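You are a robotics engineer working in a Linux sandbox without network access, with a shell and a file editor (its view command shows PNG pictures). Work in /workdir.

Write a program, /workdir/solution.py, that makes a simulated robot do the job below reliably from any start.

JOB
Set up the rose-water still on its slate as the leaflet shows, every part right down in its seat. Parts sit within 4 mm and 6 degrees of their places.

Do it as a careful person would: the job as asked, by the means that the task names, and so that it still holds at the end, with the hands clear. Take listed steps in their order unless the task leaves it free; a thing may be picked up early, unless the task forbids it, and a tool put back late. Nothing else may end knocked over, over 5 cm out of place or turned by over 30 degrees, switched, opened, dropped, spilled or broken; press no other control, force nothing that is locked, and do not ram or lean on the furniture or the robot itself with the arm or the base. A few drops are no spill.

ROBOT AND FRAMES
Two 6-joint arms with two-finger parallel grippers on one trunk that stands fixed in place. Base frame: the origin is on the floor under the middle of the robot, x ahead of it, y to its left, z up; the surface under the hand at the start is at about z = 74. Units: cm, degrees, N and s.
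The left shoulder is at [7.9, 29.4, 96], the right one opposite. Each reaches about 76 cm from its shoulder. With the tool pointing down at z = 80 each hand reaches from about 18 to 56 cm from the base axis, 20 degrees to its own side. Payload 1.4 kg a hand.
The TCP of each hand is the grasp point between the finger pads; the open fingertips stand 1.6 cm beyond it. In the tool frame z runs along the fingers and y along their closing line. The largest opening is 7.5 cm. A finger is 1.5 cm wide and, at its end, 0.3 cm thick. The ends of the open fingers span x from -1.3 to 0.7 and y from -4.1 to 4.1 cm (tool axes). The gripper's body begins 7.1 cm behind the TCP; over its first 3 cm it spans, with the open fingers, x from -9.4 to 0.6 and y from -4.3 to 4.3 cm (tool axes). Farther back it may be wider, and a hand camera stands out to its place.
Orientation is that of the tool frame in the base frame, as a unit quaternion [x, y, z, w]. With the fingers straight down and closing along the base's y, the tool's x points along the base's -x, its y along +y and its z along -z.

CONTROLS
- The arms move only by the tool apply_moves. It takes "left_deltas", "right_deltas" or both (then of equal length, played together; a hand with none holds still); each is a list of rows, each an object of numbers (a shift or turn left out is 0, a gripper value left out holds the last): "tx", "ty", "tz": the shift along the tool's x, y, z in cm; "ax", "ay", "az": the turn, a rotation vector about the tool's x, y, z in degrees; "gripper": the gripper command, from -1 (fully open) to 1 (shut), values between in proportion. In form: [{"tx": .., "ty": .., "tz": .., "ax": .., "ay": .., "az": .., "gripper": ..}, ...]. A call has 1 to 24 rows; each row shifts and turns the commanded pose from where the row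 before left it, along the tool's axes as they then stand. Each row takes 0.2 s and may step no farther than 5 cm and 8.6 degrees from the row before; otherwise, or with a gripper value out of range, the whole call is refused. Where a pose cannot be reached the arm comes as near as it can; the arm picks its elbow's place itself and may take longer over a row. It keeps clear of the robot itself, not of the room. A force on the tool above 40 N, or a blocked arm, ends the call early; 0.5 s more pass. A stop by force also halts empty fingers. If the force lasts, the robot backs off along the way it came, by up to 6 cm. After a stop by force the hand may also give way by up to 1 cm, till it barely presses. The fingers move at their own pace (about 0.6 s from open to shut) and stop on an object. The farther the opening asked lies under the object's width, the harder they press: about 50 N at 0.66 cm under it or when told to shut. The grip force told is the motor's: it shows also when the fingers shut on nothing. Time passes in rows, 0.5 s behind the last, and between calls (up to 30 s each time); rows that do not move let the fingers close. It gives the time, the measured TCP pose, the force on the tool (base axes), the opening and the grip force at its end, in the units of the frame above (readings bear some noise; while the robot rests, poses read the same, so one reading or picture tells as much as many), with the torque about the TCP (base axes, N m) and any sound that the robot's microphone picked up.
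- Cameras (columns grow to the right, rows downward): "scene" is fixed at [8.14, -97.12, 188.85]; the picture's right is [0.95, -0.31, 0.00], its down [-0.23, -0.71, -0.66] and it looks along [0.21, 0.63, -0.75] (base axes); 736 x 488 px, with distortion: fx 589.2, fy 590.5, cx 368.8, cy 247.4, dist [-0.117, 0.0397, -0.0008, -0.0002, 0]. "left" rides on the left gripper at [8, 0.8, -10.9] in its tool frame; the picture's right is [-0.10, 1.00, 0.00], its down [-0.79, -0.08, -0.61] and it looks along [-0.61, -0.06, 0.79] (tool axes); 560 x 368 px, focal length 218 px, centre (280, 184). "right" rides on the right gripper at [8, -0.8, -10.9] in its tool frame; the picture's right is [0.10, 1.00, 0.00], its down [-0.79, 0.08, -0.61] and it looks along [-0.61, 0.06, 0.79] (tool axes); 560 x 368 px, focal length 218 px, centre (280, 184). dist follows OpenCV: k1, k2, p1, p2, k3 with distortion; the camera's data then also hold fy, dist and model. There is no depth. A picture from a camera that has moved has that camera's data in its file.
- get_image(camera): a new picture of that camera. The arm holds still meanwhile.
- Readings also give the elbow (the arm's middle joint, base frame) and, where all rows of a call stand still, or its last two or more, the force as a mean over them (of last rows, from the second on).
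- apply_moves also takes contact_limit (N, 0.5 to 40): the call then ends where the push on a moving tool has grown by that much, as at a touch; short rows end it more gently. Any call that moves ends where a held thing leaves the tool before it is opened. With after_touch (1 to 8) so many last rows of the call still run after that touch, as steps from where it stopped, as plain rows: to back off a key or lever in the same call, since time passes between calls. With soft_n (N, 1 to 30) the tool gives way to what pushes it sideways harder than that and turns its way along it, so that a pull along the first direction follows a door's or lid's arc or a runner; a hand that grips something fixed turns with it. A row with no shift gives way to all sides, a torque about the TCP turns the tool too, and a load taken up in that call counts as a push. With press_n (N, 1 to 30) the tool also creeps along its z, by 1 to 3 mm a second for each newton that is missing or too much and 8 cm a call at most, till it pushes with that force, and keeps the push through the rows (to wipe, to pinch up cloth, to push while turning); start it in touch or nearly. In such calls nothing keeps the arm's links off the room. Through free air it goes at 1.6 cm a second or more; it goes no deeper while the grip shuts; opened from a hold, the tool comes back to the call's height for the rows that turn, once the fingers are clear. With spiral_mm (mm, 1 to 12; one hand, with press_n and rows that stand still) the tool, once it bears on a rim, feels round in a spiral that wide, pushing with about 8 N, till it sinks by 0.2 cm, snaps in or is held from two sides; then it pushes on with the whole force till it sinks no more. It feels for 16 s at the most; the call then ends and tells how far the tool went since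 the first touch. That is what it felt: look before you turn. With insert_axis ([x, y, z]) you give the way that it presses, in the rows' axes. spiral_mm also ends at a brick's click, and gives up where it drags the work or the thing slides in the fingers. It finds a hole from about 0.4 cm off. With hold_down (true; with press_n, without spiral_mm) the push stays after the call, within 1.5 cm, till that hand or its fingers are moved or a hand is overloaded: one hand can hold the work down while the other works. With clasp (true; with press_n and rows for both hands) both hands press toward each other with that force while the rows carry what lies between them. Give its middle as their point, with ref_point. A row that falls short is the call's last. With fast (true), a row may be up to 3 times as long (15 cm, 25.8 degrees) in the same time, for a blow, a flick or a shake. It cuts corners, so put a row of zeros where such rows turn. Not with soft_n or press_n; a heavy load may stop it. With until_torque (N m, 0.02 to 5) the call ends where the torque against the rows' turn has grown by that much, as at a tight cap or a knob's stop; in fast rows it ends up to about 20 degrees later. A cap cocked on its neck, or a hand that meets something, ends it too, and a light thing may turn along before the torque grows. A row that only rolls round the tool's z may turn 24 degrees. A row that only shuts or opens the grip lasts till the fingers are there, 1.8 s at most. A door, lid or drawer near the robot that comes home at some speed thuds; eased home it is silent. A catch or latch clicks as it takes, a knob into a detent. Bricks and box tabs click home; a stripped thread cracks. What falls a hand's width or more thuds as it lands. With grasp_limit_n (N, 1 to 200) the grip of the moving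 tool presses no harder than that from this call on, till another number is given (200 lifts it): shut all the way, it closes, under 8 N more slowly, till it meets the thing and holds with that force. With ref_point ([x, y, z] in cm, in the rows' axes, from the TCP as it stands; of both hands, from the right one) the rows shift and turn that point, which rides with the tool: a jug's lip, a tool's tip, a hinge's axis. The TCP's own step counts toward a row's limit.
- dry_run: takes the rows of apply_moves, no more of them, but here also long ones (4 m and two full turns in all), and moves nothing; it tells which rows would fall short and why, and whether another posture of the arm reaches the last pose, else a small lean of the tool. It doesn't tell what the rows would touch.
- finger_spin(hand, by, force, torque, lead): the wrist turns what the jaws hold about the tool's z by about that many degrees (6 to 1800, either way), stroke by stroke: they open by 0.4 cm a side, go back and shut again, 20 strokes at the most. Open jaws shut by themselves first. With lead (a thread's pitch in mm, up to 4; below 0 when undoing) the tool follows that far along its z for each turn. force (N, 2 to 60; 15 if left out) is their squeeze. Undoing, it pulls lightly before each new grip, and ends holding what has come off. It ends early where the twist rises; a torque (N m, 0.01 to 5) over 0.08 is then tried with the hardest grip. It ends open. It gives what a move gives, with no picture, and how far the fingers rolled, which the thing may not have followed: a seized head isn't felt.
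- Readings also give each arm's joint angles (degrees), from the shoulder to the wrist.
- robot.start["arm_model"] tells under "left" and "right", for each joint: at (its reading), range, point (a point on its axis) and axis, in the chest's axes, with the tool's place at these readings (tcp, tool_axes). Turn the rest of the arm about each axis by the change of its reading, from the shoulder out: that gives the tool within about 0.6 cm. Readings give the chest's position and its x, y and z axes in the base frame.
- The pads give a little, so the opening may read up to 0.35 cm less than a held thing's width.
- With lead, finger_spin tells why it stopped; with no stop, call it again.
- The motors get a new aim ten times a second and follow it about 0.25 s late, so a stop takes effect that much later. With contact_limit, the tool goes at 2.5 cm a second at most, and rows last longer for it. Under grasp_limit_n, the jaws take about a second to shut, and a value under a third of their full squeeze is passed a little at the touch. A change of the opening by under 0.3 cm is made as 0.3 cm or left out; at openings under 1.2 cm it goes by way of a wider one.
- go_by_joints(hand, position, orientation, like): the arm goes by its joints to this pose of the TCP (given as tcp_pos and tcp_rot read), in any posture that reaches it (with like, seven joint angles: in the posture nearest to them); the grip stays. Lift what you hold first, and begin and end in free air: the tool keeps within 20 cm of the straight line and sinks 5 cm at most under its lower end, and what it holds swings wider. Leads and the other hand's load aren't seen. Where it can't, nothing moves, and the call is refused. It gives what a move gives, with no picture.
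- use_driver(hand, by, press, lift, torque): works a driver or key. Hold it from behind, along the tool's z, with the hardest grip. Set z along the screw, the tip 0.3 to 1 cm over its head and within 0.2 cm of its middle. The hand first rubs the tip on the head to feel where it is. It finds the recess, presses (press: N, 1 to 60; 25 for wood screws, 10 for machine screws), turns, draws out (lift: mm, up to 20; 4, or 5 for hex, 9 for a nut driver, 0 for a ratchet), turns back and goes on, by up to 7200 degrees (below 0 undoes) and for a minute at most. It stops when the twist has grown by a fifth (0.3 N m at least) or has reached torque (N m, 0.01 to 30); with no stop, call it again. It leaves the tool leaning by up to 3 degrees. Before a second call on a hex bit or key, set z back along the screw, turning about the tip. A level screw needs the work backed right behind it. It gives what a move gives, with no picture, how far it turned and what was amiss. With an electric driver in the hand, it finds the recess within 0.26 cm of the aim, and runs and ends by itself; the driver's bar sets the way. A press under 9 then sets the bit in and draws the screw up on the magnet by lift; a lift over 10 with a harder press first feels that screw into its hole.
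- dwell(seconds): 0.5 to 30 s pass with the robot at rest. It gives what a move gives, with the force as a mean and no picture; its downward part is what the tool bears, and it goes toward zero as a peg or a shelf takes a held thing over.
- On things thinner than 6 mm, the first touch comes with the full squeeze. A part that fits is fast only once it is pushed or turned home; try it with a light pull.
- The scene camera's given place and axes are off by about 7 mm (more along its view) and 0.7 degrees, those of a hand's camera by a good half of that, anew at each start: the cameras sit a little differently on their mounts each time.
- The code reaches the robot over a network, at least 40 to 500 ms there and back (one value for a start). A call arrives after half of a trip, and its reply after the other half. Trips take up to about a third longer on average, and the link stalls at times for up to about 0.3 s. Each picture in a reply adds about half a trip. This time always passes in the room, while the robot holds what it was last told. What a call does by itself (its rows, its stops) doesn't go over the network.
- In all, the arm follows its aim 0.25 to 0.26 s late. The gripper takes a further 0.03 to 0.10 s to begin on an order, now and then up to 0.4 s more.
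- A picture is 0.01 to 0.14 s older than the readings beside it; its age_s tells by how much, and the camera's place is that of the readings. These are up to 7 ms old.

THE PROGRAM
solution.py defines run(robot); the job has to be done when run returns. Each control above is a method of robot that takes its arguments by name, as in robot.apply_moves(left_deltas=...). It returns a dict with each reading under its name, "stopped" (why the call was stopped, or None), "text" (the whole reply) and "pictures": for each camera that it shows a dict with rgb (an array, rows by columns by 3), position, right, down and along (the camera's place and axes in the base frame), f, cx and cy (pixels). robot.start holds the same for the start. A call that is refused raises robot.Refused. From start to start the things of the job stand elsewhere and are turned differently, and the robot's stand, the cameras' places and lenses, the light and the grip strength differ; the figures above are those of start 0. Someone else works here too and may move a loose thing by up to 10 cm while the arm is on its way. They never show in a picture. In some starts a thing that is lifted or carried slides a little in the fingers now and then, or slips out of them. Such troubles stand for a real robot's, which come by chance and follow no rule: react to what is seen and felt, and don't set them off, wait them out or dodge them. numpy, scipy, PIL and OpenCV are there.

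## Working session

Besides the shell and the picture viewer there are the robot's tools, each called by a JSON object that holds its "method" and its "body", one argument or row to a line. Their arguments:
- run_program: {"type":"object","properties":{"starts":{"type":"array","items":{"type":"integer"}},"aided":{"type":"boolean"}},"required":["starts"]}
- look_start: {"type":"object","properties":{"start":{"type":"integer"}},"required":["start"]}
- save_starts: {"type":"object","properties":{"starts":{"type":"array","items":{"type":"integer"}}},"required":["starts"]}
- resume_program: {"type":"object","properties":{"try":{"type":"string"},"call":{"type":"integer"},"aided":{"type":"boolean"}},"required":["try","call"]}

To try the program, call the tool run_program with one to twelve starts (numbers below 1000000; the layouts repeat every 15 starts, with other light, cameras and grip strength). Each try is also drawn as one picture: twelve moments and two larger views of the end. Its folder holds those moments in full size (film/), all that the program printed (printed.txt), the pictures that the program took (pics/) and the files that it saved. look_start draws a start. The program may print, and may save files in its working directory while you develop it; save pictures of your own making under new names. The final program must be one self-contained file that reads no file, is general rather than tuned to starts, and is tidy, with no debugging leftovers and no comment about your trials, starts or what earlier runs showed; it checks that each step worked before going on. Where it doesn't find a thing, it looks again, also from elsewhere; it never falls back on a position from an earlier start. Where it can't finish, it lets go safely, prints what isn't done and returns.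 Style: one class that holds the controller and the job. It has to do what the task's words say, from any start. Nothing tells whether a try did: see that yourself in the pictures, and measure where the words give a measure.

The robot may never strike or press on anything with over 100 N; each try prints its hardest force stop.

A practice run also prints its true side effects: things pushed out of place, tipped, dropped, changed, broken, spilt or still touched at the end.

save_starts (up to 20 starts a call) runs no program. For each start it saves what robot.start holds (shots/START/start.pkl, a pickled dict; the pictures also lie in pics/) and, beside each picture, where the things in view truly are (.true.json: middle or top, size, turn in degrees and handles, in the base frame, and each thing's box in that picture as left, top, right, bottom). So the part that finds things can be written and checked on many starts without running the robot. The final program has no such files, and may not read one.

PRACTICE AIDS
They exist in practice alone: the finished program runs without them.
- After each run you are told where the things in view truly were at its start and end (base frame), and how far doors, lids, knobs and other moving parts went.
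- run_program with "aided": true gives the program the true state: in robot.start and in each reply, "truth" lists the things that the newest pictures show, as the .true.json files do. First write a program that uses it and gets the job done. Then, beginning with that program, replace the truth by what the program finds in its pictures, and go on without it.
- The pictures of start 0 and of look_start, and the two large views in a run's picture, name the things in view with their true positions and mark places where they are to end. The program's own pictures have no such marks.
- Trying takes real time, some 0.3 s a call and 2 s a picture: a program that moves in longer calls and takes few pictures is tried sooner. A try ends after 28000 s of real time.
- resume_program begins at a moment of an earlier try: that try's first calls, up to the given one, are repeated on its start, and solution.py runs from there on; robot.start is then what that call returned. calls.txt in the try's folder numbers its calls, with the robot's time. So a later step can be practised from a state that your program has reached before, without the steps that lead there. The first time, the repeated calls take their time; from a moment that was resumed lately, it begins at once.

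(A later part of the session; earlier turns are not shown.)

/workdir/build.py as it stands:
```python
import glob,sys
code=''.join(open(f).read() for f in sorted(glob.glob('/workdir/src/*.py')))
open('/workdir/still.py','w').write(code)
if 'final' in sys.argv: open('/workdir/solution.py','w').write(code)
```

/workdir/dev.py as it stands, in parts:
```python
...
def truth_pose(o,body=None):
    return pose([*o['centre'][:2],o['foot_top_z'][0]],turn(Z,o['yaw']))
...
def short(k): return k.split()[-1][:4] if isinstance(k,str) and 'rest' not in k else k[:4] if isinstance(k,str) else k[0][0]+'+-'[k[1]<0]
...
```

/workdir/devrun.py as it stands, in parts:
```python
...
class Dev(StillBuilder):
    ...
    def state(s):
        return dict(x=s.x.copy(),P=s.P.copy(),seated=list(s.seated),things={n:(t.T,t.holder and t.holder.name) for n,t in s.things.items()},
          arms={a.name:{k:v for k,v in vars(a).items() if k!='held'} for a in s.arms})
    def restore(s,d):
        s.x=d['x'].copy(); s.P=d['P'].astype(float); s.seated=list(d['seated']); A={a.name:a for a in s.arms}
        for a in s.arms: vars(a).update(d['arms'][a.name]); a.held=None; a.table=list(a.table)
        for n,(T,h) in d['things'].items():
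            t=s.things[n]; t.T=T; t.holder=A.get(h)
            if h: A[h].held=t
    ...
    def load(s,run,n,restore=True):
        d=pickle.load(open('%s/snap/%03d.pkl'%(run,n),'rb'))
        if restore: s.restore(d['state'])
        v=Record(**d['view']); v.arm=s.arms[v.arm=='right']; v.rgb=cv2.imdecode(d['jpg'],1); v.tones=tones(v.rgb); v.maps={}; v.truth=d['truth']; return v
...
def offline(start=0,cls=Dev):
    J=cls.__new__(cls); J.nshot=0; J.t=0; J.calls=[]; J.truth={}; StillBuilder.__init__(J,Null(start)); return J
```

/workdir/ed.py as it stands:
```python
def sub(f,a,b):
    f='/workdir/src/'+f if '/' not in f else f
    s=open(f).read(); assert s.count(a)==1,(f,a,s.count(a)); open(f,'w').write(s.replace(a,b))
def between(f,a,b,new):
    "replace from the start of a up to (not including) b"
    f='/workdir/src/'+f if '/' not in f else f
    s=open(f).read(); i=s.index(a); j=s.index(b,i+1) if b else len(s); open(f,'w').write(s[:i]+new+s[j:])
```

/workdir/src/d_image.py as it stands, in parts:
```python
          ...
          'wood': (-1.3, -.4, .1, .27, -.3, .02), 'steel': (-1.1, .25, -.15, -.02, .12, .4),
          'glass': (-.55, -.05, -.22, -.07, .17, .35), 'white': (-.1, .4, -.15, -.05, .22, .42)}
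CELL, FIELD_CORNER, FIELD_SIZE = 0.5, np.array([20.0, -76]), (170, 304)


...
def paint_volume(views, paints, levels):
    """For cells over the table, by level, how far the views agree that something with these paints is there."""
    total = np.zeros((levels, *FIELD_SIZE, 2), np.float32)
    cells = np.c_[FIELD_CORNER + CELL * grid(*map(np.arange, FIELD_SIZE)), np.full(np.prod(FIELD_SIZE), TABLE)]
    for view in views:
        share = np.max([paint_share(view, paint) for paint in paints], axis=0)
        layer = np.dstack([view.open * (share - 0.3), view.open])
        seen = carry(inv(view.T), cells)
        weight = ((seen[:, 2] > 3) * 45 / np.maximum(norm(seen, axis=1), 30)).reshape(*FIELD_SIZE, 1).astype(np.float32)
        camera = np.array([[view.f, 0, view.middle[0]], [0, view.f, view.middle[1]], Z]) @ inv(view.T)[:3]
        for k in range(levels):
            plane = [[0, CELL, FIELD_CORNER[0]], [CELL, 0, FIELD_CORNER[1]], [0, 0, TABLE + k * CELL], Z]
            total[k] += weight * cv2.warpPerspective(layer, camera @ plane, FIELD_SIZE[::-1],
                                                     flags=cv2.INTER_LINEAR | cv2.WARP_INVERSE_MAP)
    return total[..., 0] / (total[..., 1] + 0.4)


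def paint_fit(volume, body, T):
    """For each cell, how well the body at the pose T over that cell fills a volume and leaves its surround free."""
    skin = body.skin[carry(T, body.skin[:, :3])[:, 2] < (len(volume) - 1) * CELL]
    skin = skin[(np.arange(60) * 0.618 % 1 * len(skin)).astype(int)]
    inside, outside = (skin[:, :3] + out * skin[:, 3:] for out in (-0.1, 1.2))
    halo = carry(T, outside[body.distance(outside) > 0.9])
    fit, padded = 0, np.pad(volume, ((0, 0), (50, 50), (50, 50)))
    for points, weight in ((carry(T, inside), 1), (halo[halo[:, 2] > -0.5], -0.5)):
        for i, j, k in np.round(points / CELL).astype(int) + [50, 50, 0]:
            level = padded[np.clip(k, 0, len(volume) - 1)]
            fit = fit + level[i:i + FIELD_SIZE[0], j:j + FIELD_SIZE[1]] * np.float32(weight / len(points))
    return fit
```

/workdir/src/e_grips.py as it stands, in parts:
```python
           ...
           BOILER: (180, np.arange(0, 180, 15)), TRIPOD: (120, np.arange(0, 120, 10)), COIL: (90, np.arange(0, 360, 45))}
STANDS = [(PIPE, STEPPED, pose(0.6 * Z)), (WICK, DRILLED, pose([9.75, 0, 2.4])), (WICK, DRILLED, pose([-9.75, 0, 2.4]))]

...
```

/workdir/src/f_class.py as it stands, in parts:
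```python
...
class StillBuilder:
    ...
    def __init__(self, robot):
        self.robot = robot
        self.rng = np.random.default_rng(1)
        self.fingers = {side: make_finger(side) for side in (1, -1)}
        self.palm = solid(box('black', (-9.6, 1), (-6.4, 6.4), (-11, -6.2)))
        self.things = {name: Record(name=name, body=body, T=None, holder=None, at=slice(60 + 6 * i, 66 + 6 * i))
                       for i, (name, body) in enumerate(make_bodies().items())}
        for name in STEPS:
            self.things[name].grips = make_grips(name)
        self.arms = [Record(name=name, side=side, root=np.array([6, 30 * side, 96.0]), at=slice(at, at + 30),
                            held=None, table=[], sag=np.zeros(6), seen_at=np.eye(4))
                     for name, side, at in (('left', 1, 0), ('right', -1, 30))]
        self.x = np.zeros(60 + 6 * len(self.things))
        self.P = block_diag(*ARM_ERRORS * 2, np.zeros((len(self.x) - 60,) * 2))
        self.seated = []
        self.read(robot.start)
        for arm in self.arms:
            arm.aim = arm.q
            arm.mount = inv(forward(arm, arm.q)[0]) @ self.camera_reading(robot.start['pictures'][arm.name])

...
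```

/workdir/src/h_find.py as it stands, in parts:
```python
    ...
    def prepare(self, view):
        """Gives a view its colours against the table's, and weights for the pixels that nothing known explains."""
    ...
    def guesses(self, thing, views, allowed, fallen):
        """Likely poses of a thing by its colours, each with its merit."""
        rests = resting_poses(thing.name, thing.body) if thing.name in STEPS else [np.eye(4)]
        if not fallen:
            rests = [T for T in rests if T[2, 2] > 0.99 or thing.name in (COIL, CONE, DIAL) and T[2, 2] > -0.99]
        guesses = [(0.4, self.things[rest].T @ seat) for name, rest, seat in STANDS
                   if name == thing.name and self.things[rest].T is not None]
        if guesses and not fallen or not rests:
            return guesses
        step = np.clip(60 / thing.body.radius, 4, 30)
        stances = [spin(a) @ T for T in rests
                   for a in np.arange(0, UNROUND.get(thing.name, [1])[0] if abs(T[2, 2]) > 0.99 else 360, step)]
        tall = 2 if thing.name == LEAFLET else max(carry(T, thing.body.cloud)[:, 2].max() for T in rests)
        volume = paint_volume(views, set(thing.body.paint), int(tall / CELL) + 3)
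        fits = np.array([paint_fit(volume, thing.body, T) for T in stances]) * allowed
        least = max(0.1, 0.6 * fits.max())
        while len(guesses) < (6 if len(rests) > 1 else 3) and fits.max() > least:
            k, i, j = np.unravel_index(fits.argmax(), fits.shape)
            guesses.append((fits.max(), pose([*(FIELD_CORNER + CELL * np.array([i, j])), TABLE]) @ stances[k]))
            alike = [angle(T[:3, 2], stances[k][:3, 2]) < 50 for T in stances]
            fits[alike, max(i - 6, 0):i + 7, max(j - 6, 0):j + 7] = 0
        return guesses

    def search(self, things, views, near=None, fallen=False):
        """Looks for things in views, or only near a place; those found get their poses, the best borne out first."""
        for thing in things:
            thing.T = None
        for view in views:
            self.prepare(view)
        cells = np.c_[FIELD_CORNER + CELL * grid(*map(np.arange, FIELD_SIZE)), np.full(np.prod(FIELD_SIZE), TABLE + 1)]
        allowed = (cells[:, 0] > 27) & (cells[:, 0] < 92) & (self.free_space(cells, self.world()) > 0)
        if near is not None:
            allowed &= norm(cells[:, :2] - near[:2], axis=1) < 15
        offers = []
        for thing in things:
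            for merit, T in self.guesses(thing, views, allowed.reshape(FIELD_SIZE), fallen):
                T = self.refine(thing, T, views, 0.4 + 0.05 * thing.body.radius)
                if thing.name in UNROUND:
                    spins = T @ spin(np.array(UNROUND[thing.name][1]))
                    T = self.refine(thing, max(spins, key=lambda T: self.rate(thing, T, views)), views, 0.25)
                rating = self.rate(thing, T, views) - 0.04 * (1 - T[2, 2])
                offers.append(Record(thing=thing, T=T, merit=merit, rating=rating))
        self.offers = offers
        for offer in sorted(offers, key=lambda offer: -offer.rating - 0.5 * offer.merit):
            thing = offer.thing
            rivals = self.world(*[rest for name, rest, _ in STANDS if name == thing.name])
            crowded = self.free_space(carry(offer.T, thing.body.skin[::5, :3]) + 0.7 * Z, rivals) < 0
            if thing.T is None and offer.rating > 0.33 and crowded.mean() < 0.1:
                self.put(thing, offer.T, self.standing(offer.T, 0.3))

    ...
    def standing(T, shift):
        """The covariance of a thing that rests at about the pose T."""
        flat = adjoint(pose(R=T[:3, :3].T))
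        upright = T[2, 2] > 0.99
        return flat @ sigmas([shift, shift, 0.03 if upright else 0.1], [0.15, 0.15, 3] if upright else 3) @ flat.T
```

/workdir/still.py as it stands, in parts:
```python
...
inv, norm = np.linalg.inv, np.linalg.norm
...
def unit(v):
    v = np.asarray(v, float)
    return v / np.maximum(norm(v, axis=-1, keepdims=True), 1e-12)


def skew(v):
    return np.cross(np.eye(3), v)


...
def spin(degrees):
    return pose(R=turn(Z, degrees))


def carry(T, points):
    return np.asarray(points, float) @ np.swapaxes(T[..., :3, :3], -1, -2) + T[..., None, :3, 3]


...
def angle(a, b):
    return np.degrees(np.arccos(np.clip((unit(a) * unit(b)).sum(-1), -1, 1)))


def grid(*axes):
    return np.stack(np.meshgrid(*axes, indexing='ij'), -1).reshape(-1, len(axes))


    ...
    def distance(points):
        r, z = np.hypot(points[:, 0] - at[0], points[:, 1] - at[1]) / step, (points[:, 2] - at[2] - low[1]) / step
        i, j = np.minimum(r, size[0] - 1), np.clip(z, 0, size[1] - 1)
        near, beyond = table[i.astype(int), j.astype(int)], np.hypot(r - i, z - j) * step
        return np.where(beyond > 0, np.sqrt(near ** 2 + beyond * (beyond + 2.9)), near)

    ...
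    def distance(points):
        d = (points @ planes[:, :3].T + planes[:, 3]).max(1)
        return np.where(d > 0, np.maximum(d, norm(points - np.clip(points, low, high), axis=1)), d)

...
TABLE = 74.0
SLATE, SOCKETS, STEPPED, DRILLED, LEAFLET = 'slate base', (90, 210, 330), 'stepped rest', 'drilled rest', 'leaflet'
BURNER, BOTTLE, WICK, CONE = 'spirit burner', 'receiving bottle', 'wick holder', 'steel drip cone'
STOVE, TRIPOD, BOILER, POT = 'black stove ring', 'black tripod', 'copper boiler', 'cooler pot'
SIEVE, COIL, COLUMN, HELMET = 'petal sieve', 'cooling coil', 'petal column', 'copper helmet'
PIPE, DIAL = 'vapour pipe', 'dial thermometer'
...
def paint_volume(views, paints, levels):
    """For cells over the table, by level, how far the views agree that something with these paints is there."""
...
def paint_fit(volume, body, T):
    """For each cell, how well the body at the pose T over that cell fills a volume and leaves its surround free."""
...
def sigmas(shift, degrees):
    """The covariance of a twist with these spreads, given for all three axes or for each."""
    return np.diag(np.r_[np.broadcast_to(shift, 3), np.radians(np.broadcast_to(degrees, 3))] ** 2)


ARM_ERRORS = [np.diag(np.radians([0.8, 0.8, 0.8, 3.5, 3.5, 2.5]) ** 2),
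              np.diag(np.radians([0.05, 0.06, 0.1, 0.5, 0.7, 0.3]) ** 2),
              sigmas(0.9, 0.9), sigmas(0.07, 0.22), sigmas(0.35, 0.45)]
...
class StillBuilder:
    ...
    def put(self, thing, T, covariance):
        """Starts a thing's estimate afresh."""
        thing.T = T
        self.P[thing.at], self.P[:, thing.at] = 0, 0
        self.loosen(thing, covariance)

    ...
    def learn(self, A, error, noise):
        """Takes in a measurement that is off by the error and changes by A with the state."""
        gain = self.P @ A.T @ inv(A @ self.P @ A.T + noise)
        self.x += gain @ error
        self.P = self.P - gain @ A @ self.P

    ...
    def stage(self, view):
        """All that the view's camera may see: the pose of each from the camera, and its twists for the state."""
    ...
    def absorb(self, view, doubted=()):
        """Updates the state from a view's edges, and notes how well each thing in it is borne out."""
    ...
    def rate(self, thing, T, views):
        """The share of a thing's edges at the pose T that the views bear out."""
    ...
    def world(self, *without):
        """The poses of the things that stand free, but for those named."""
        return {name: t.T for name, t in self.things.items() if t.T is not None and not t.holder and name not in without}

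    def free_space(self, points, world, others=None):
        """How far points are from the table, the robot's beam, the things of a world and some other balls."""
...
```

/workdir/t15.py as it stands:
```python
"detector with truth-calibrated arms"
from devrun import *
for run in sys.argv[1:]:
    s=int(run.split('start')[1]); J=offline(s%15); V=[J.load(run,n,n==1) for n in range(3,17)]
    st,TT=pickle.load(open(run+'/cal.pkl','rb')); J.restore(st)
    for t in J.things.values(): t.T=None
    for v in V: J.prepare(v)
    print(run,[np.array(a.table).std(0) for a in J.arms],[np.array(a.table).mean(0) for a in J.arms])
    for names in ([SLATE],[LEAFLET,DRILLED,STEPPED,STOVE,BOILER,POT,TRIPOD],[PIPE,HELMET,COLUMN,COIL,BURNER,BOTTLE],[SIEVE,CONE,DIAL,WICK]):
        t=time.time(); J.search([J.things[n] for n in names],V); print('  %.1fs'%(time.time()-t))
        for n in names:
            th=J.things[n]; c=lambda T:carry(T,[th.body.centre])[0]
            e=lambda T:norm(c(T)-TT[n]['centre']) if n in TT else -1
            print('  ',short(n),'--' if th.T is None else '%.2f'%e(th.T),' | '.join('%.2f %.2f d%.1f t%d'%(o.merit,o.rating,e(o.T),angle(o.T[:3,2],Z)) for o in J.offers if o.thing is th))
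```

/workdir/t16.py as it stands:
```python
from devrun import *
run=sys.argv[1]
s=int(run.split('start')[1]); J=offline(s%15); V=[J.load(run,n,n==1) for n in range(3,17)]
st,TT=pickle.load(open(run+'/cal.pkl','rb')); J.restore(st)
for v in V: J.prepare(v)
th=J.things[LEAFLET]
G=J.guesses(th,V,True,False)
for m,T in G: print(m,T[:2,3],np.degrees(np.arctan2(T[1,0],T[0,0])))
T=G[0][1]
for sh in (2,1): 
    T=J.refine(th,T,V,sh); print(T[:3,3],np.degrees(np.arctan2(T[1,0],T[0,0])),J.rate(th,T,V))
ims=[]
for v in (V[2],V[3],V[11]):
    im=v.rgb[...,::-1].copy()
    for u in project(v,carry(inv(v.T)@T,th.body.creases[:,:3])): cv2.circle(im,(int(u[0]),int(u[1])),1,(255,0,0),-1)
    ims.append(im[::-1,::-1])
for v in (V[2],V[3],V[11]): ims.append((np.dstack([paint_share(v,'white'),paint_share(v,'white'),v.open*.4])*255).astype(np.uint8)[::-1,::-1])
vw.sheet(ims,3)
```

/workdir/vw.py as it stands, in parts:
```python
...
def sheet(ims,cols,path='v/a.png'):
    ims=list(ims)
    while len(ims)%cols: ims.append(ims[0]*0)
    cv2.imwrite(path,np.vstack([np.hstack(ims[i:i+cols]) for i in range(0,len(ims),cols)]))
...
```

```bash
cd /workdir
python3 - <<'E'
from ed import *
sub('/workdir/t16.py','G=J.guesses(th,V)','G=J.guesses(th,V,True,False)')
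E
python3 t16.py runs/009_start8
```

```text
0.37439457 [81.  7.] 88.0
0.3588708 [81.  10.5] 88.0
0.3477356 [81.   2.5] 92.0
[79.22  8.6  73.88] 91.35845049326528 0.1770211060716535
[79.23  9.09 73.95] 91.84312213336446 0.16433288351996325
```

View /workdir/v/a.png

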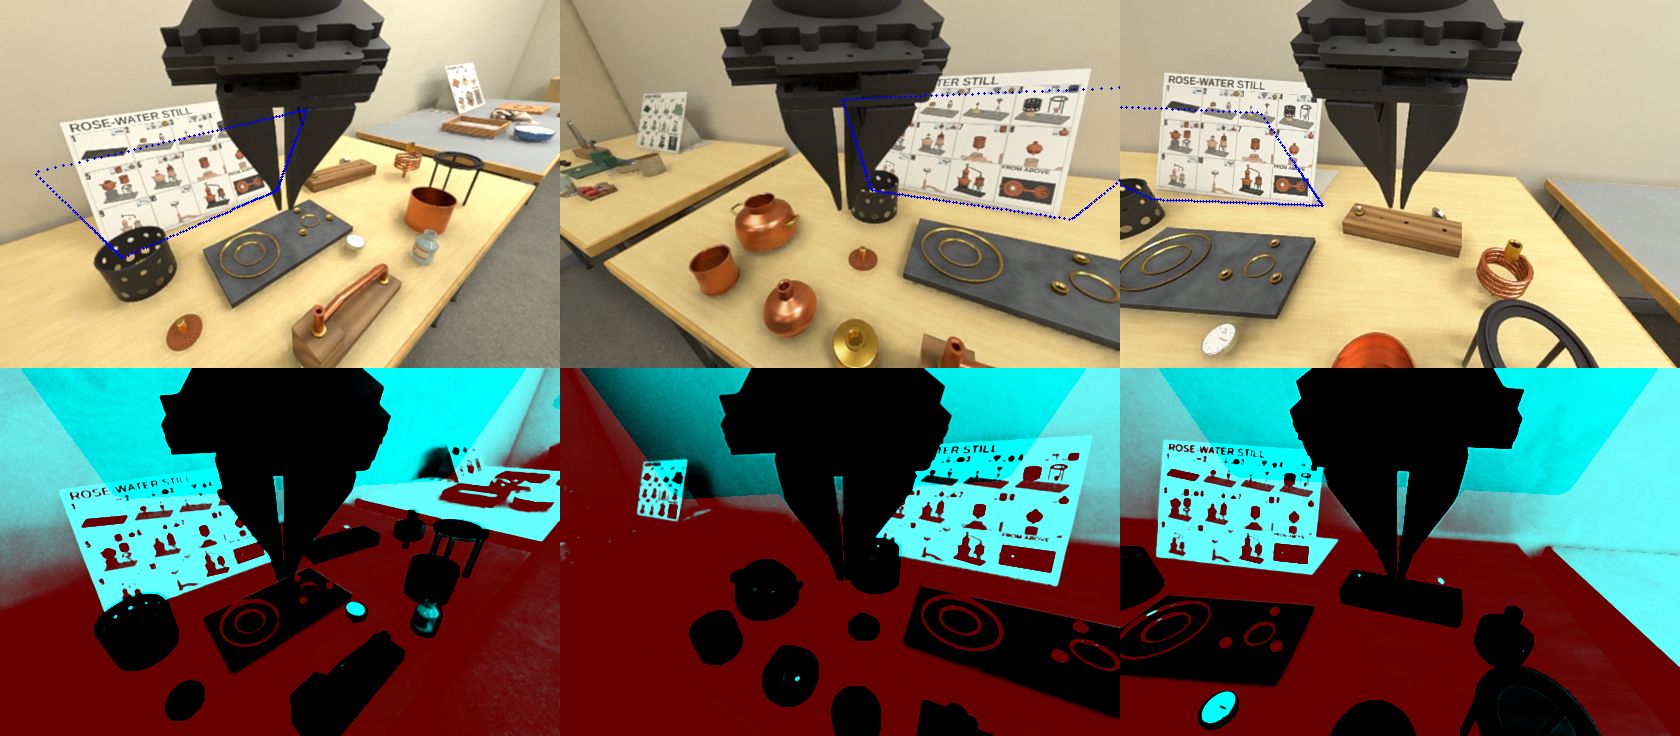

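```bash
cd /workdir && python3 - <<'E'
from ed import *
sub('d_image.py','''    inside, outside = (skin[:, :3] + out * skin[:, 3:] for out in (-0.1, 1.2))
    halo = carry(T, outside[body.distance(outside) > 0.9])
''','''    inside, halo, foot = (carry(T, skin[:, :3] + out * skin[:, 3:]) for out in (-0.1, 1.2, 2.5))
    halo = np.vstack([halo, foot * [1, 1, 0]])
    halo = halo[(body.distance(carry(inv(T), halo)) > 0.9) & (halo[:, 2] > -0.5)]
''')
sub('d_image.py','((carry(T, inside), 1), (halo[halo[:, 2] > -0.5], -0.5))','((inside, 1), (halo, -0.5))')
sub('h_find.py','tall = 2 if','tall = 1 if')
E
python3 build.py; python3 t16.py runs/009_start8; python3 t16.py runs/008_start2;  python3 t16.py runs/009_start13
```

```text
0.45125604 [80.5  9.5] -96.0
0.43085697 [80.  5.] -96.0
0.40393788 [104.5  12.5] 92.0
[80.42 11.66 74.16] -94.8562024303198 0.6208119385475617
[80.35 11.62 74.21] -94.92156877029294 0.6315053985781309
0.4682107 [80.5 -8.5] -91.99999999999999
0.4573289 [81. -5.] -91.99999999999999
0.45255372 [ 80.5 -12.5] -91.99999999999999
[80.61 -5.66 74.22] -90.51730257445 0.6546894896398991
[80.63 -5.64 74.22] -90.49681981488159 0.6566735741667504
0.457628 [70.5  0.5] -96.0
0.45047894 [71.  4.] -100.0
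0.4383405 [70. -3.] -100.0
[71.01  3.32 74.08] -96.9475857812677 0.5435570763794592
[70.95  3.26 74.05] -96.7463422586092 0.5539083457657181
```

View /workdir/v/a.png

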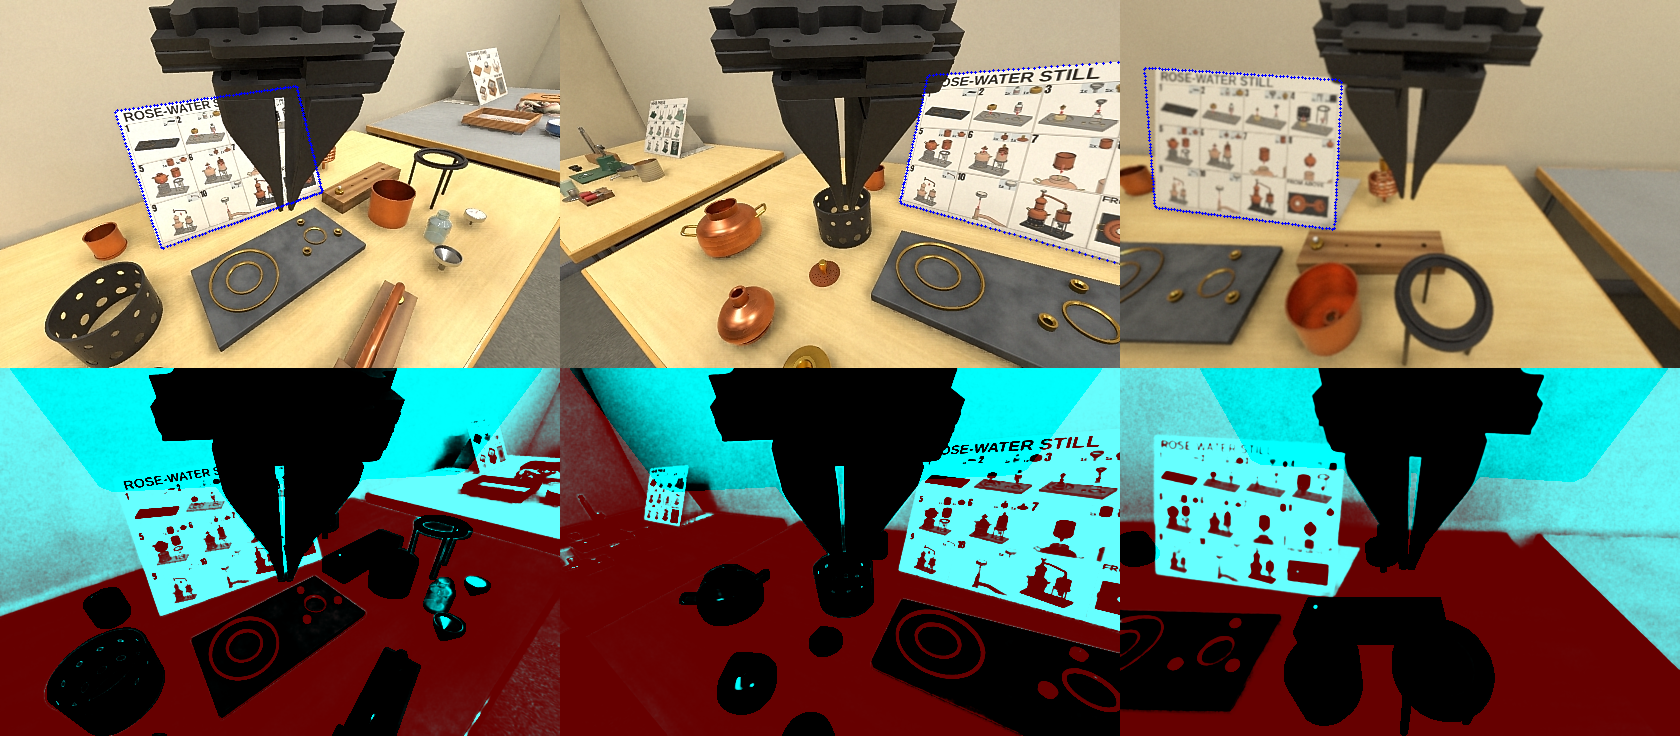

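```bash
cd /workdir && cat >> src/h_find.py <<'E'

    def anchor(self, views):
        """Finds the slate while the cameras' true poses are still unknown; tells whether that worked."""
        slate, tries = self.things[SLATE], []
        for view in views:
            self.prepare(view)
            tries += [(merit, view, T) for merit, T in self.guesses(slate, [view], True, False)[:1]]
        x, P, results = self.x.copy(), self.P.copy(), []
        for _, view, T in sorted(tries, key=lambda t: -t[0])[:4]:
            for flip in (0, 180):
                self.x, self.P = x.copy(), P.copy()
                self.put(slate, T @ spin(flip), sigmas([7, 7, 0.02], [0.05, 0.05, 5]))
                item = self.stage(view)[SLATE]
                self.learn(skew(unit(inv(item.T)[:3, 3])) @ item.A[:3], np.zeros(3), np.eye(3))
                shares = [self.absorb(v).support.get(SLATE) for v in [view] + [t[1] for t in tries if t[1].arm is view.arm][:3]]
                borne = sum((s.share - 0.3) * s.length for s in shares if s) / sum([s.length for s in shares if s], 100)
                results.append(Record(borne=borne, x=self.x, P=self.P, T=slate.T))
        self.results = results
        best = max(results, key=lambda result: result.borne, default=None)
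        good = best is not None and best.borne > 0.15
        self.x, self.P, slate.T = (best.x, best.P, best.T) if good else (x, P, None)
        return good

    def reconcile(self, views):
        """Works out the arms' errors and the things' poses anew from the views, starting from what is known."""
        self.P = block_diag(*[0.25 * part for part in ARM_ERRORS] * 2, np.zeros((len(self.x) - 60,) * 2))
        for thing in self.things.values():
            if thing.T is not None:
                self.put(thing, thing.T, self.standing(thing.T, 0.5))
        for view in sorted(views, key=lambda view: -sum(s.length for key, s in view.support.items() if key in self.things)):
            self.absorb(view)

    def take_stock(self, views):
        """Finds what isn't known yet in the views, the large things first."""
        if self.things[SLATE].T is None:
            if not self.anchor(views):
                return
            slate = self.things[SLATE].T[:3, 3]
            for view in sorted(views, key=lambda view: angle(view.T[:3, 2], slate - view.T[:3, 3])):
                self.absorb(view)
        for names in ROUNDS:
            wanted = [self.things[name] for name in names if self.things[name].T is None]
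            if wanted:
                self.search(wanted, views)
                if names is ROUNDS[0] or names is ROUNDS[-1]:
                    self.reconcile(views)
E
python3 - <<'E'
from ed import *
sub('e_grips.py','STANDS = [','''ROUNDS = [(LEAFLET, DRILLED, STEPPED, STOVE, BOILER, POT, TRIPOD), (PIPE, HELMET, COLUMN, COIL, BURNER, BOTTLE),
          (SIEVE, CONE, DIAL, WICK)]
STANDS = [''')
E
python3 build.py
cat > t17.py <<'E'
"detector without truth"
from devrun import *
cv2.setNumThreads(1)
for run in sys.argv[1:]:
    s=int(run.split('start')[1]); J=offline(s%15); V=[J.load(run,n,n==3) for n in range(3,17)]
    st,TT=pickle.load(open(run+'/cal.pkl','rb'))
    t=time.time(); J.take_stock(V); print(run,'%.0fs'%(time.time()-t),'anchor',np.array([r.borne for r in J.results]))
    names=[n for n in TT if J.things[n].T is not None]
    c=np.array([carry(J.things[n].T,[J.things[n].body.centre])[0] for n in names]); e=np.array([TT[n]['centre'] for n in names])
    a,b=c[:,:2]@[1,1j],e[:,:2]@[1,1j]; ok=abs(a-b)<4
    r=(np.conj(a[ok]-a[ok].mean())*(b[ok]-b[ok].mean())).sum(); d=abs((a-a[ok].mean())*r/abs(r)-(b-b[ok].mean()))
    print('   shift',np.round(a[ok].mean()-b[ok].mean(),2),' '.join('%s %.2f'%(short(n),x) for n,x in zip(names,d) if x>.12),'MISSING',[n for n,t in J.things.items() if t.T is None])
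    print('   views',' '.join('%.2f'%np.average([x.share for x in v.support.values()],weights=[x.length for x in v.support.values()]) for v in V))
    print('   last',' '.join('%s %.2f/%.2f'%(short(o.thing.name),o.merit,o.rating) for o in J.offers if o.rating>.25),flush=True)
E
export OMP_NUM_THREADS=1 OPENBLAS_NUM_THREADS=1; python3 t17.py runs/008_* runs/009_start1[13] > o1.txt 2>&1 & python3 t17.py runs/009_start19 runs/009_start27 runs/009_start3 runs/009_start8 > o2.txt 2>&1; wait; cat o1.txt o2.txt
```

```text
runs/008_start2 48s anchor [ 0.16  0.4   0.15  0.4   0.16  0.4  -0.19 -0.18]
   shift (0.6-0.46j) boil 0.14 helm 0.13 dril 0.18 MISSING ['dial thermometer', 'steel drip cone']
   views 0.72 0.70 0.72 0.69 0.70 0.66 0.69 0.68 0.72 0.71 0.71 0.72 0.63 0.69
   last siev 0.51/0.63 hold 0.40/0.45
runs/008_start5 53s anchor [0.14 0.42 0.17 0.41 0.16 0.43 0.17 0.43]
   shift (-0.47+0.47j) burn 0.15 boil 0.14 helm 0.15 MISSING ['steel drip cone']
   views 0.64 0.63 0.64 0.65 0.64 0.60 0.63 0.70 0.73 0.73 0.71 0.70 0.68 0.70
   last siev 0.46/0.61 ther 0.42/0.49 ther 0.38/0.26 ther 0.38/0.26 ther 0.37/0.41 hold 0.40/0.50
runs/009_start11 59s anchor [0.15 0.4  0.12 0.39 0.16 0.4  0.16 0.39]
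   shift (0.2+0.12j) hold 0.15 boil 0.18 colu 0.17 helm 0.25 bott 0.19 trip 0.22 pot 0.13 coil 0.23 MISSING ['leaflet', 'dial thermometer', 'steel drip cone']
   views 0.67 0.69 0.68 0.69 0.69 0.65 0.68 0.64 0.62 0.65 0.62 0.64 0.60 0.62
   last siev 0.44/0.52 hold 0.40/0.45
runs/009_start13 56s anchor [0.13 0.28 0.17 0.43 0.21 0.44 0.13 0.29]
   shift (-0.67+0.65j) burn 0.13 hold 0.12 boil 0.12 siev 0.12 helm 0.14 bott 0.13 trip 0.23 coil 0.41 MISSING ['dial thermometer', 'steel drip cone']
   views 0.73 0.73 0.73 0.74 0.72 0.69 0.74 0.61 0.61 0.60 0.62 0.60 0.56 0.61
   last siev 0.44/0.68 hold 0.40/0.42
runs/009_start19 49s anchor [0.18 0.42 0.18 0.43 0.18 0.42 0.19 0.42]
   shift (0.93-0.21j) dril 0.13 MISSING ['dial thermometer', 'steel drip cone']
   views 0.70 0.69 0.70 0.72 0.70 0.67 0.72 0.72 0.74 0.74 0.73 0.70 0.68 0.72
   last siev 0.48/0.60 hold 0.40/0.50
runs/009_start27 55s anchor [0.13 0.38 0.17 0.4  0.17 0.39 0.19 0.4 ]
   shift (0.28-0.2j) trip 0.13 MISSING ['dial thermometer', 'steel drip cone']
   views 0.68 0.68 0.68 0.68 0.70 0.67 0.69 0.70 0.67 0.70 0.67 0.68 0.65 0.71
   last siev 0.50/0.57 hold 0.40/0.49
runs/009_start3 57s anchor [0.16 0.43 0.18 0.43 0.14 0.43 0.19 0.43]
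   shift (-0.91-0.18j) burn 0.12 hold 0.13 helm 0.15 trip 0.13 coil 0.37 pipe 0.12 step 0.14 dril 0.17 MISSING ['leaflet', 'dial thermometer', 'steel drip cone']
   views 0.71 0.75 0.73 0.73 0.74 0.70 0.72 0.67 0.68 0.67 0.67 0.67 0.64 0.68
   last siev 0.47/0.61 hold 0.40/0.46
runs/009_start8 57s anchor [0.18 0.38 0.17 0.39 0.14 0.4  0.18 0.37]
   shift (0.76+0.2j) hold 0.18 boil 0.15 colu 0.20 helm 0.18 trip 0.16 coil 0.27 dril 0.22 MISSING ['dial thermometer', 'steel drip cone']
   views 0.67 0.70 0.69 0.69 0.68 0.63 0.69 0.69 0.69 0.72 0.69 0.69 0.64 0.68
   last siev 0.47/0.60 hold 0.40/0.33
```

```bash
cd /workdir && cat > t18.py <<'E'
from devrun import *
ims=[]
for run in sys.argv[1:]:
    s=int(run.split('start')[1]); J=offline(s%15); V=[J.load(run,n,n==1) for n in range(3,17)]
    st,TT=pickle.load(open(run+'/cal.pkl','rb')); J.restore(st)
    for n in (CONE,DIAL): J.things[n].T=None
    J.search([J.things[LEAFLET]],V); print(' '.join('%.2f/%.2f %s'%(o.merit,o.rating,o.T[:2,3]) for o in J.offers))
    for v in V: J.prepare(v)
    vol=paint_volume(V,['steel','white'],9)
    f=paint_fit(vol,J.things[DIAL].body,np.eye(4))
    for m in (vol[0],vol[6],f):
        im=cv2.applyColorMap((np.clip(m+.3,0,1)*255).astype(np.uint8),cv2.COLORMAP_INFERNO)
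        for n in (CONE,DIAL):
            if n in TT: i,j=((np.array(TT[n]['centre'][:2])-FIELD_CORNER)/CELL).astype(int); cv2.circle(im,(j,i),9,(255,255,0),1)
        ims.append(cv2.resize(im[::-1,::-1],None,fx=1.6,fy=1.6))
vw.sheet(ims,3)
E
python3 t18.py runs/009_start11 runs/009_start3 runs/009_start19
```

```text
0.49/0.18 [ 48.08 -77.18] 0.48/0.15 [ 51.53 -76.42] 0.48/0.09 [ 54.97 -76.91]
0.48/0.03 [ 48.19 -75.28] 0.47/0.60 [75.62  5.98] 0.46/0.20 [ 48.78 -75.72]
0.44/0.62 [79.79 -6.57] 0.42/0.65 [79.7  -6.55] 0.40/0.43 [ 80.26 -13.7 ]
```

View /workdir/v/a.png

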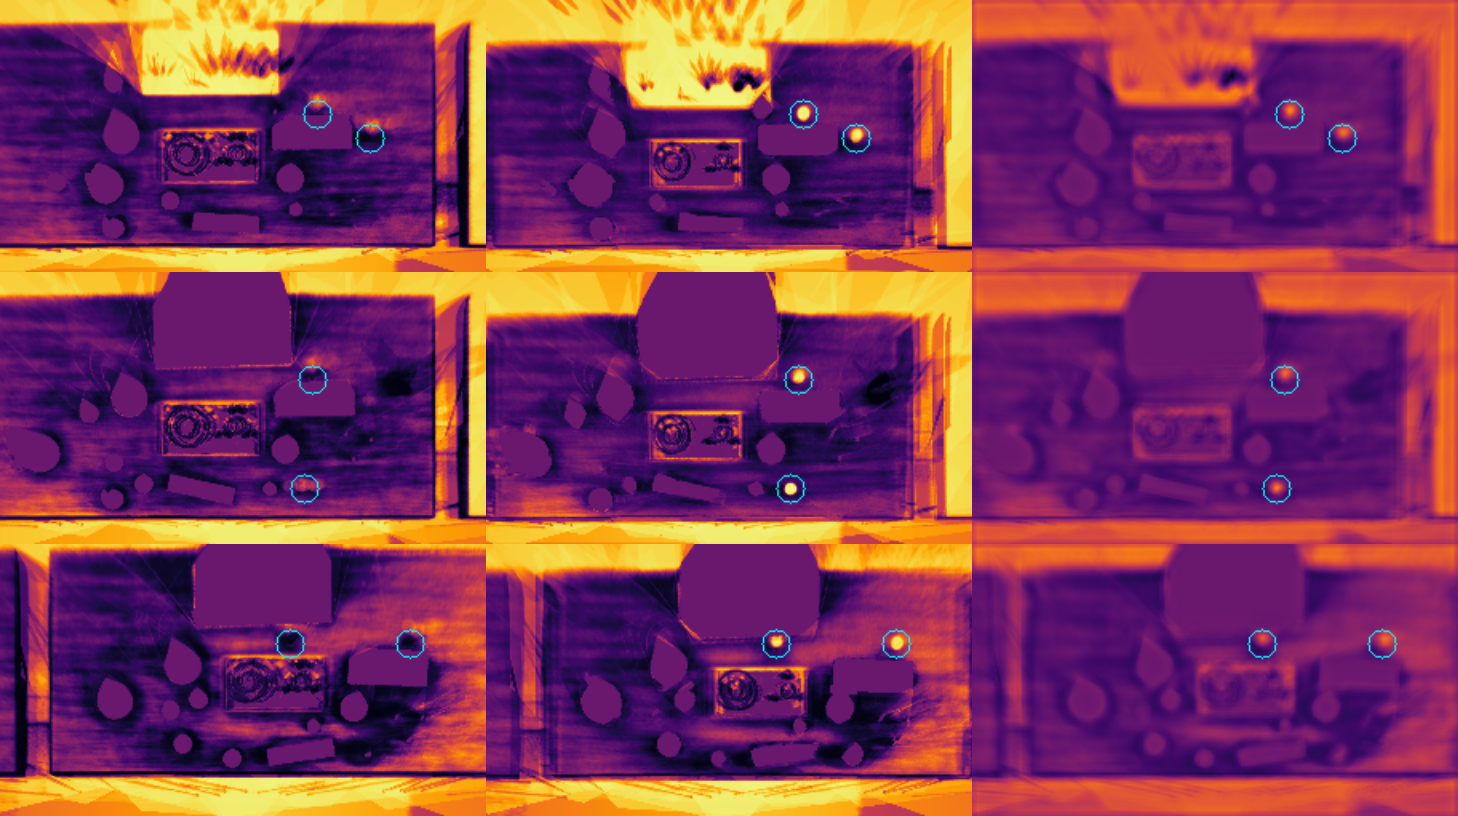

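```bash
cd /workdir && python3 - <<'E'
from ed import *
sub('d_image.py',"'white': (-.1, .4, -.15, -.05, .22, .42)}","'white': (-.1, .4, -.15, -.05, .22, .42),\n          'table': (-.45, .2, -.04, .05, -.1, .1)}")
sub('d_image.py','(halo, -0.5)','(halo, -0.75)')
sub('d_image.py','''CELL, FIELD_CORNER, FIELD_SIZE = 0.5, np.array([20.0, -76]), (170, 304)
''','''CELL, FIELD_CORNER, FIELD_SIZE = 0.5, np.array([22.0, -80]), (148, 320)
CELLS = np.c_[FIELD_CORNER + CELL * grid(*map(np.arange, FIELD_SIZE)), np.full(np.prod(FIELD_SIZE), TABLE)]
''')
sub('d_image.py','''    cells = np.c_[FIELD_CORNER + CELL * grid(*map(np.arange, FIELD_SIZE)), np.full(np.prod(FIELD_SIZE), TABLE)]
''','')
sub('d_image.py','carry(inv(view.T), cells)','carry(inv(view.T), CELLS)')
sub('d_image.py','''def paint_fit(''','''def table_top(views):
    """How far each cell lies inside the rim of the table that the views show."""
    bare = cv2.erode(np.uint8(paint_volume(views, ['table'], 1)[0] > 0.2), np.ones((3, 3)))
    labels = cv2.connectedComponents(bare)[1]
    largest = np.argwhere(labels == np.bincount(labels.ravel())[1:].argmax() + 1)[:, ::-1]
    top = cv2.fillConvexPoly(np.zeros(FIELD_SIZE, np.uint8), cv2.convexHull(largest.astype(np.int32)), 1)
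    return cv2.distanceTransform(np.pad(top, 1), cv2.DIST_L2, 5)[1:-1, 1:-1].ravel() * CELL


def paint_fit(''')
between('h_find.py','        cells = np.c_[FIELD','        offers = []','''        allowed = (self.inland > 1.2) & (self.free_space(CELLS + Z, self.world()) > 0)
        if near is not None:
            allowed &= norm(CELLS[:, :2] - near[:2], axis=1) < 15
''')
sub('h_find.py','''view.T[:3, 3])):
                self.absorb(view)
''','''view.T[:3, 3])):
                self.prepare(self.absorb(view))
            self.inland = table_top(views)
''')
sub('h_find.py','least = max(0.1, 0.6 * fits.max())','least = max(0.08, 0.55 * fits.max())')
sub('f_class.py','self.seated = []','self.seated, self.inland = [], None')
sub('/workdir/devrun.py',"seated=list(s.seated),","seated=list(s.seated),inland=None if s.inland is None else s.inland.astype(np.float16),")
sub('/workdir/devrun.py',"s.seated=list(d['seated']);","s.seated=list(d['seated']); s.inland=d.get('inland');")
sub('/workdir/t17.py',"    print('   views'","    c=CELLS[J.inland>0]; print('   top',c.min(0)[:2],c.max(0)[:2],len(c)*.25)\n    0 and print('   views'")
E
python3 build.py; export OMP_NUM_THREADS=1 OPENBLAS_NUM_THREADS=1; python3 t17.py runs/008_* runs/009_start1[13] > o1.txt 2>&1 & python3 t17.py runs/009_start19 runs/009_start27 runs/009_start3 runs/009_start8 > o2.txt 2>&1; wait; cat o1.txt o2.txt
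```

```text
runs/008_start2 53s anchor [0.15 0.4  0.16 0.4  0.16 0.4  0.2  0.39]
   shift (0.56-0.47j) boil 0.14 dril 0.17 MISSING []
   top [ 33. -80.] [95.5 59.5] 8710.5
   last siev 0.50/0.63 cone 0.28/0.48 cone 0.23/0.34 ther 0.40/0.46 ther 0.36/0.39 ther 0.32/0.40 ther 0.32/0.31 hold 0.40/0.45
runs/008_start5 52s anchor [0.08 0.42 0.17 0.41 0.17 0.43 0.15 0.43]
   shift (-0.49+0.43j) burn 0.15 helm 0.16 coil 0.16 MISSING ['steel drip cone']
   top [ 27.5 -80. ] [95.5 60.5] 9625.5
   last siev 0.44/0.60 ther 0.40/0.49 hold 0.40/0.49
runs/009_start11 54s anchor [0.12 0.39 0.11 0.4  0.17 0.33 0.16 0.4 ]
   shift (0.2+0.07j) burn 0.13 hold 0.13 boil 0.20 colu 0.18 helm 0.27 bott 0.17 trip 0.19 pot 0.13 coil 0.26 ther 0.18 MISSING ['steel drip cone']
   top [ 28. -60.] [95.5 79.5] 9499.5
   last siev 0.45/0.53 ther 0.42/0.45 hold 0.40/0.45
runs/009_start13 55s anchor [0.13 0.28 0.09 0.29 0.21 0.44 0.03 0.41]
   shift (-0.7+0.68j) burn 0.13 hold 0.12 siev 0.12 helm 0.14 bott 0.13 trip 0.23 coil 0.40 dril 0.13 MISSING ['dial thermometer', 'steel drip cone']
   top [ 26.5 -64.5] [95.5 76. ] 9650.75
   last siev 0.43/0.68 hold 0.40/0.42
runs/009_start19 54s anchor [0.18 0.42 0.18 0.43 0.19 0.42 0.18 0.42]
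   shift (0.95-0.23j) cone 0.20 ther 0.13 dril 0.16 MISSING []
   top [ 34. -80.] [95.5 59.5] 8381.25
   last siev 0.45/0.60 cone 0.27/0.56 cone 0.26/0.32 ther 0.32/0.41 ther 0.30/0.50 ther 0.26/0.33 ther 0.25/0.28 hold 0.40/0.50
runs/009_start27 52s anchor [0.13 0.38 0.17 0.39 0.19 0.4  0.19 0.4 ]
   shift (0.3-0.25j) ring 0.13 trip 0.14 coil 0.12 MISSING ['dial thermometer', 'steel drip cone']
   top [ 28.5 -65. ] [95.5 74.5] 9433.25
   last siev 0.52/0.57 hold 0.40/0.49
runs/009_start3 55s anchor [0.15 0.43 0.18 0.43 0.19 0.43 0.17 0.43]
   shift (-0.89-0.36j) boil 0.13 helm 0.12 trip 0.13 coil 0.30 step 0.14 dril 0.17 MISSING ['dial thermometer', 'steel drip cone']
   top [ 26.5 -60.5] [95.5 79.5] 9657.5
   last siev 0.44/0.61 hold 0.40/0.46
runs/009_start8 56s anchor [0.17 0.37 0.17 0.39 0.15 0.39 0.17 0.38]
   shift (0.78+0.22j) hold 0.15 boil 0.15 colu 0.20 helm 0.18 trip 0.17 coil 0.27 dril 0.16 MISSING ['steel drip cone']
   top [ 34. -70.] [95.5 70. ] 8542.5
   last siev 0.45/0.60 cone 0.29/0.35 ther 0.39/0.54 ther 0.29/0.31 ther 0.25/0.28 hold 0.40/0.34
```

```bash
cd /workdir && cat > t18.py <<'E'
from devrun import *
ims=[]
for run in sys.argv[1:]:
    s=int(run.split('start')[1]); J=offline(s%15); V=[J.load(run,n,n==1) for n in range(3,17)]
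    st,TT=pickle.load(open(run+'/cal.pkl','rb')); J.restore(st)
    for n in (CONE,DIAL): J.things[n].T=None
    for v in V: J.prepare(v)
    J.inland=table_top(V)
    J.search([J.things[LEAFLET]],V)
    J.search([J.things[CONE],J.things[DIAL]],V); print(' '.join('%s %.2f/%.2f %s t%d'%(short(o.thing.name),o.merit,o.rating,o.T[:2,3].round(),angle(o.T[:3,2],Z)) for o in J.offers))
    F=[]
    for n in (CONE,DIAL):
        th=J.things[n]; vol=paint_volume(V,set(th.body.paint),10); F.append(paint_fit(vol,th.body,np.eye(4)))
        if n in TT: i,j=((np.array(TT[n]['centre'][:2])-FIELD_CORNER)/CELL).round().astype(int); print('   true',short(n),TT[n]['centre'],'%.2f %.2f'%(F[-1][i,j],J.rate(th,truth_pose(TT[n]),V)))
    for m in (paint_volume(V,['table'],1)[0],F[0]*1.5,F[1]*1.5):
        im=cv2.applyColorMap((np.clip(m+.3,0,1)*255).astype(np.uint8),cv2.COLORMAP_INFERNO)
        for n in (CONE,DIAL):
            if n in TT: i,j=((np.array(TT[n]['centre'][:2])-FIELD_CORNER)/CELL).astype(int); cv2.circle(im,(j,i),9,(255,255,0),1)
        ims.append(cv2.resize(im[::-1,::-1],None,fx=1.5,fy=1.5))
vw.sheet(ims,3)
E
python3 t18.py runs/009_start13 runs/009_start3 runs/009_start8
```

```text
cone 0.38/0.13 [93. 30.] t0 cone 0.37/0.13 [93. 54.] t0 cone 0.35/0.13 [ 93. -40.] t0 cone 0.35/0.14 [93. 58.] t0 cone 0.35/0.15 [ 93. -28.] t0 cone 0.35/0.12 [93. 34.] t0 ther 0.39/0.47 [ 39. -33.] t0 ther 0.38/0.14 [ 38. -33.] t53 ther 0.38/0.09 [94. 74.] t53 ther 0.36/0.16 [93. 30.] t0 ther 0.35/0.11 [93. 55.] t0 ther 0.35/0.19 [ 38. -35.] t53
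   true cone [36.8, -16.8, 75.9] 0.25 0.54
   true ther [38.5, -33.0, 75.5] 0.41 0.44
cone 0.37/0.12 [ 93. -26.] t0 cone 0.36/0.06 [93. 77.] t0 cone 0.35/0.12 [ 93. -30.] t0 cone 0.35/0.13 [93. 57.] t0 cone 0.35/0.13 [93. 72.] t0 cone 0.35/0.13 [93. 53.] t0 ther 0.42/0.06 [93. 76.] t53 ther 0.41/0.06 [93. 77.] t53 ther 0.40/0.50 [ 37. -19.] t0 ther 0.39/0.13 [ 36. -19.] t53 ther 0.37/0.19 [ 36. -21.] t53 ther 0.36/0.41 [ 72. -22.] t0
   true cone [71.1, -21.8, 75.9] 0.10 0.49
   true ther [37.0, -19.4, 75.5] 0.42 0.50
cone 0.31/0.30 [ 48. -11.] t0 cone 0.25/0.19 [ 48. -12.] t62 cone 0.25/0.20 [ 76. -41.] t0 cone 0.25/0.21 [50. -8.] t61 cone 0.24/0.14 [ 49. -12.] t63 cone 0.23/0.08 [ 58. -67.] t62 ther 0.40/0.53 [ 49. -11.] t0 ther 0.35/0.20 [ 50. -12.] t52 ther 0.35/0.21 [49. -8.] t53 ther 0.33/0.29 [ 50. -11.] t53 ther 0.30/0.30 [ 52. -10.] t53 ther 0.25/0.28 [ 77. -41.] t0
   true cone [76.1, -39.6, 75.3] 0.07 0.21
   true ther [48.5, -10.5, 75.5] 0.35 0.49
```

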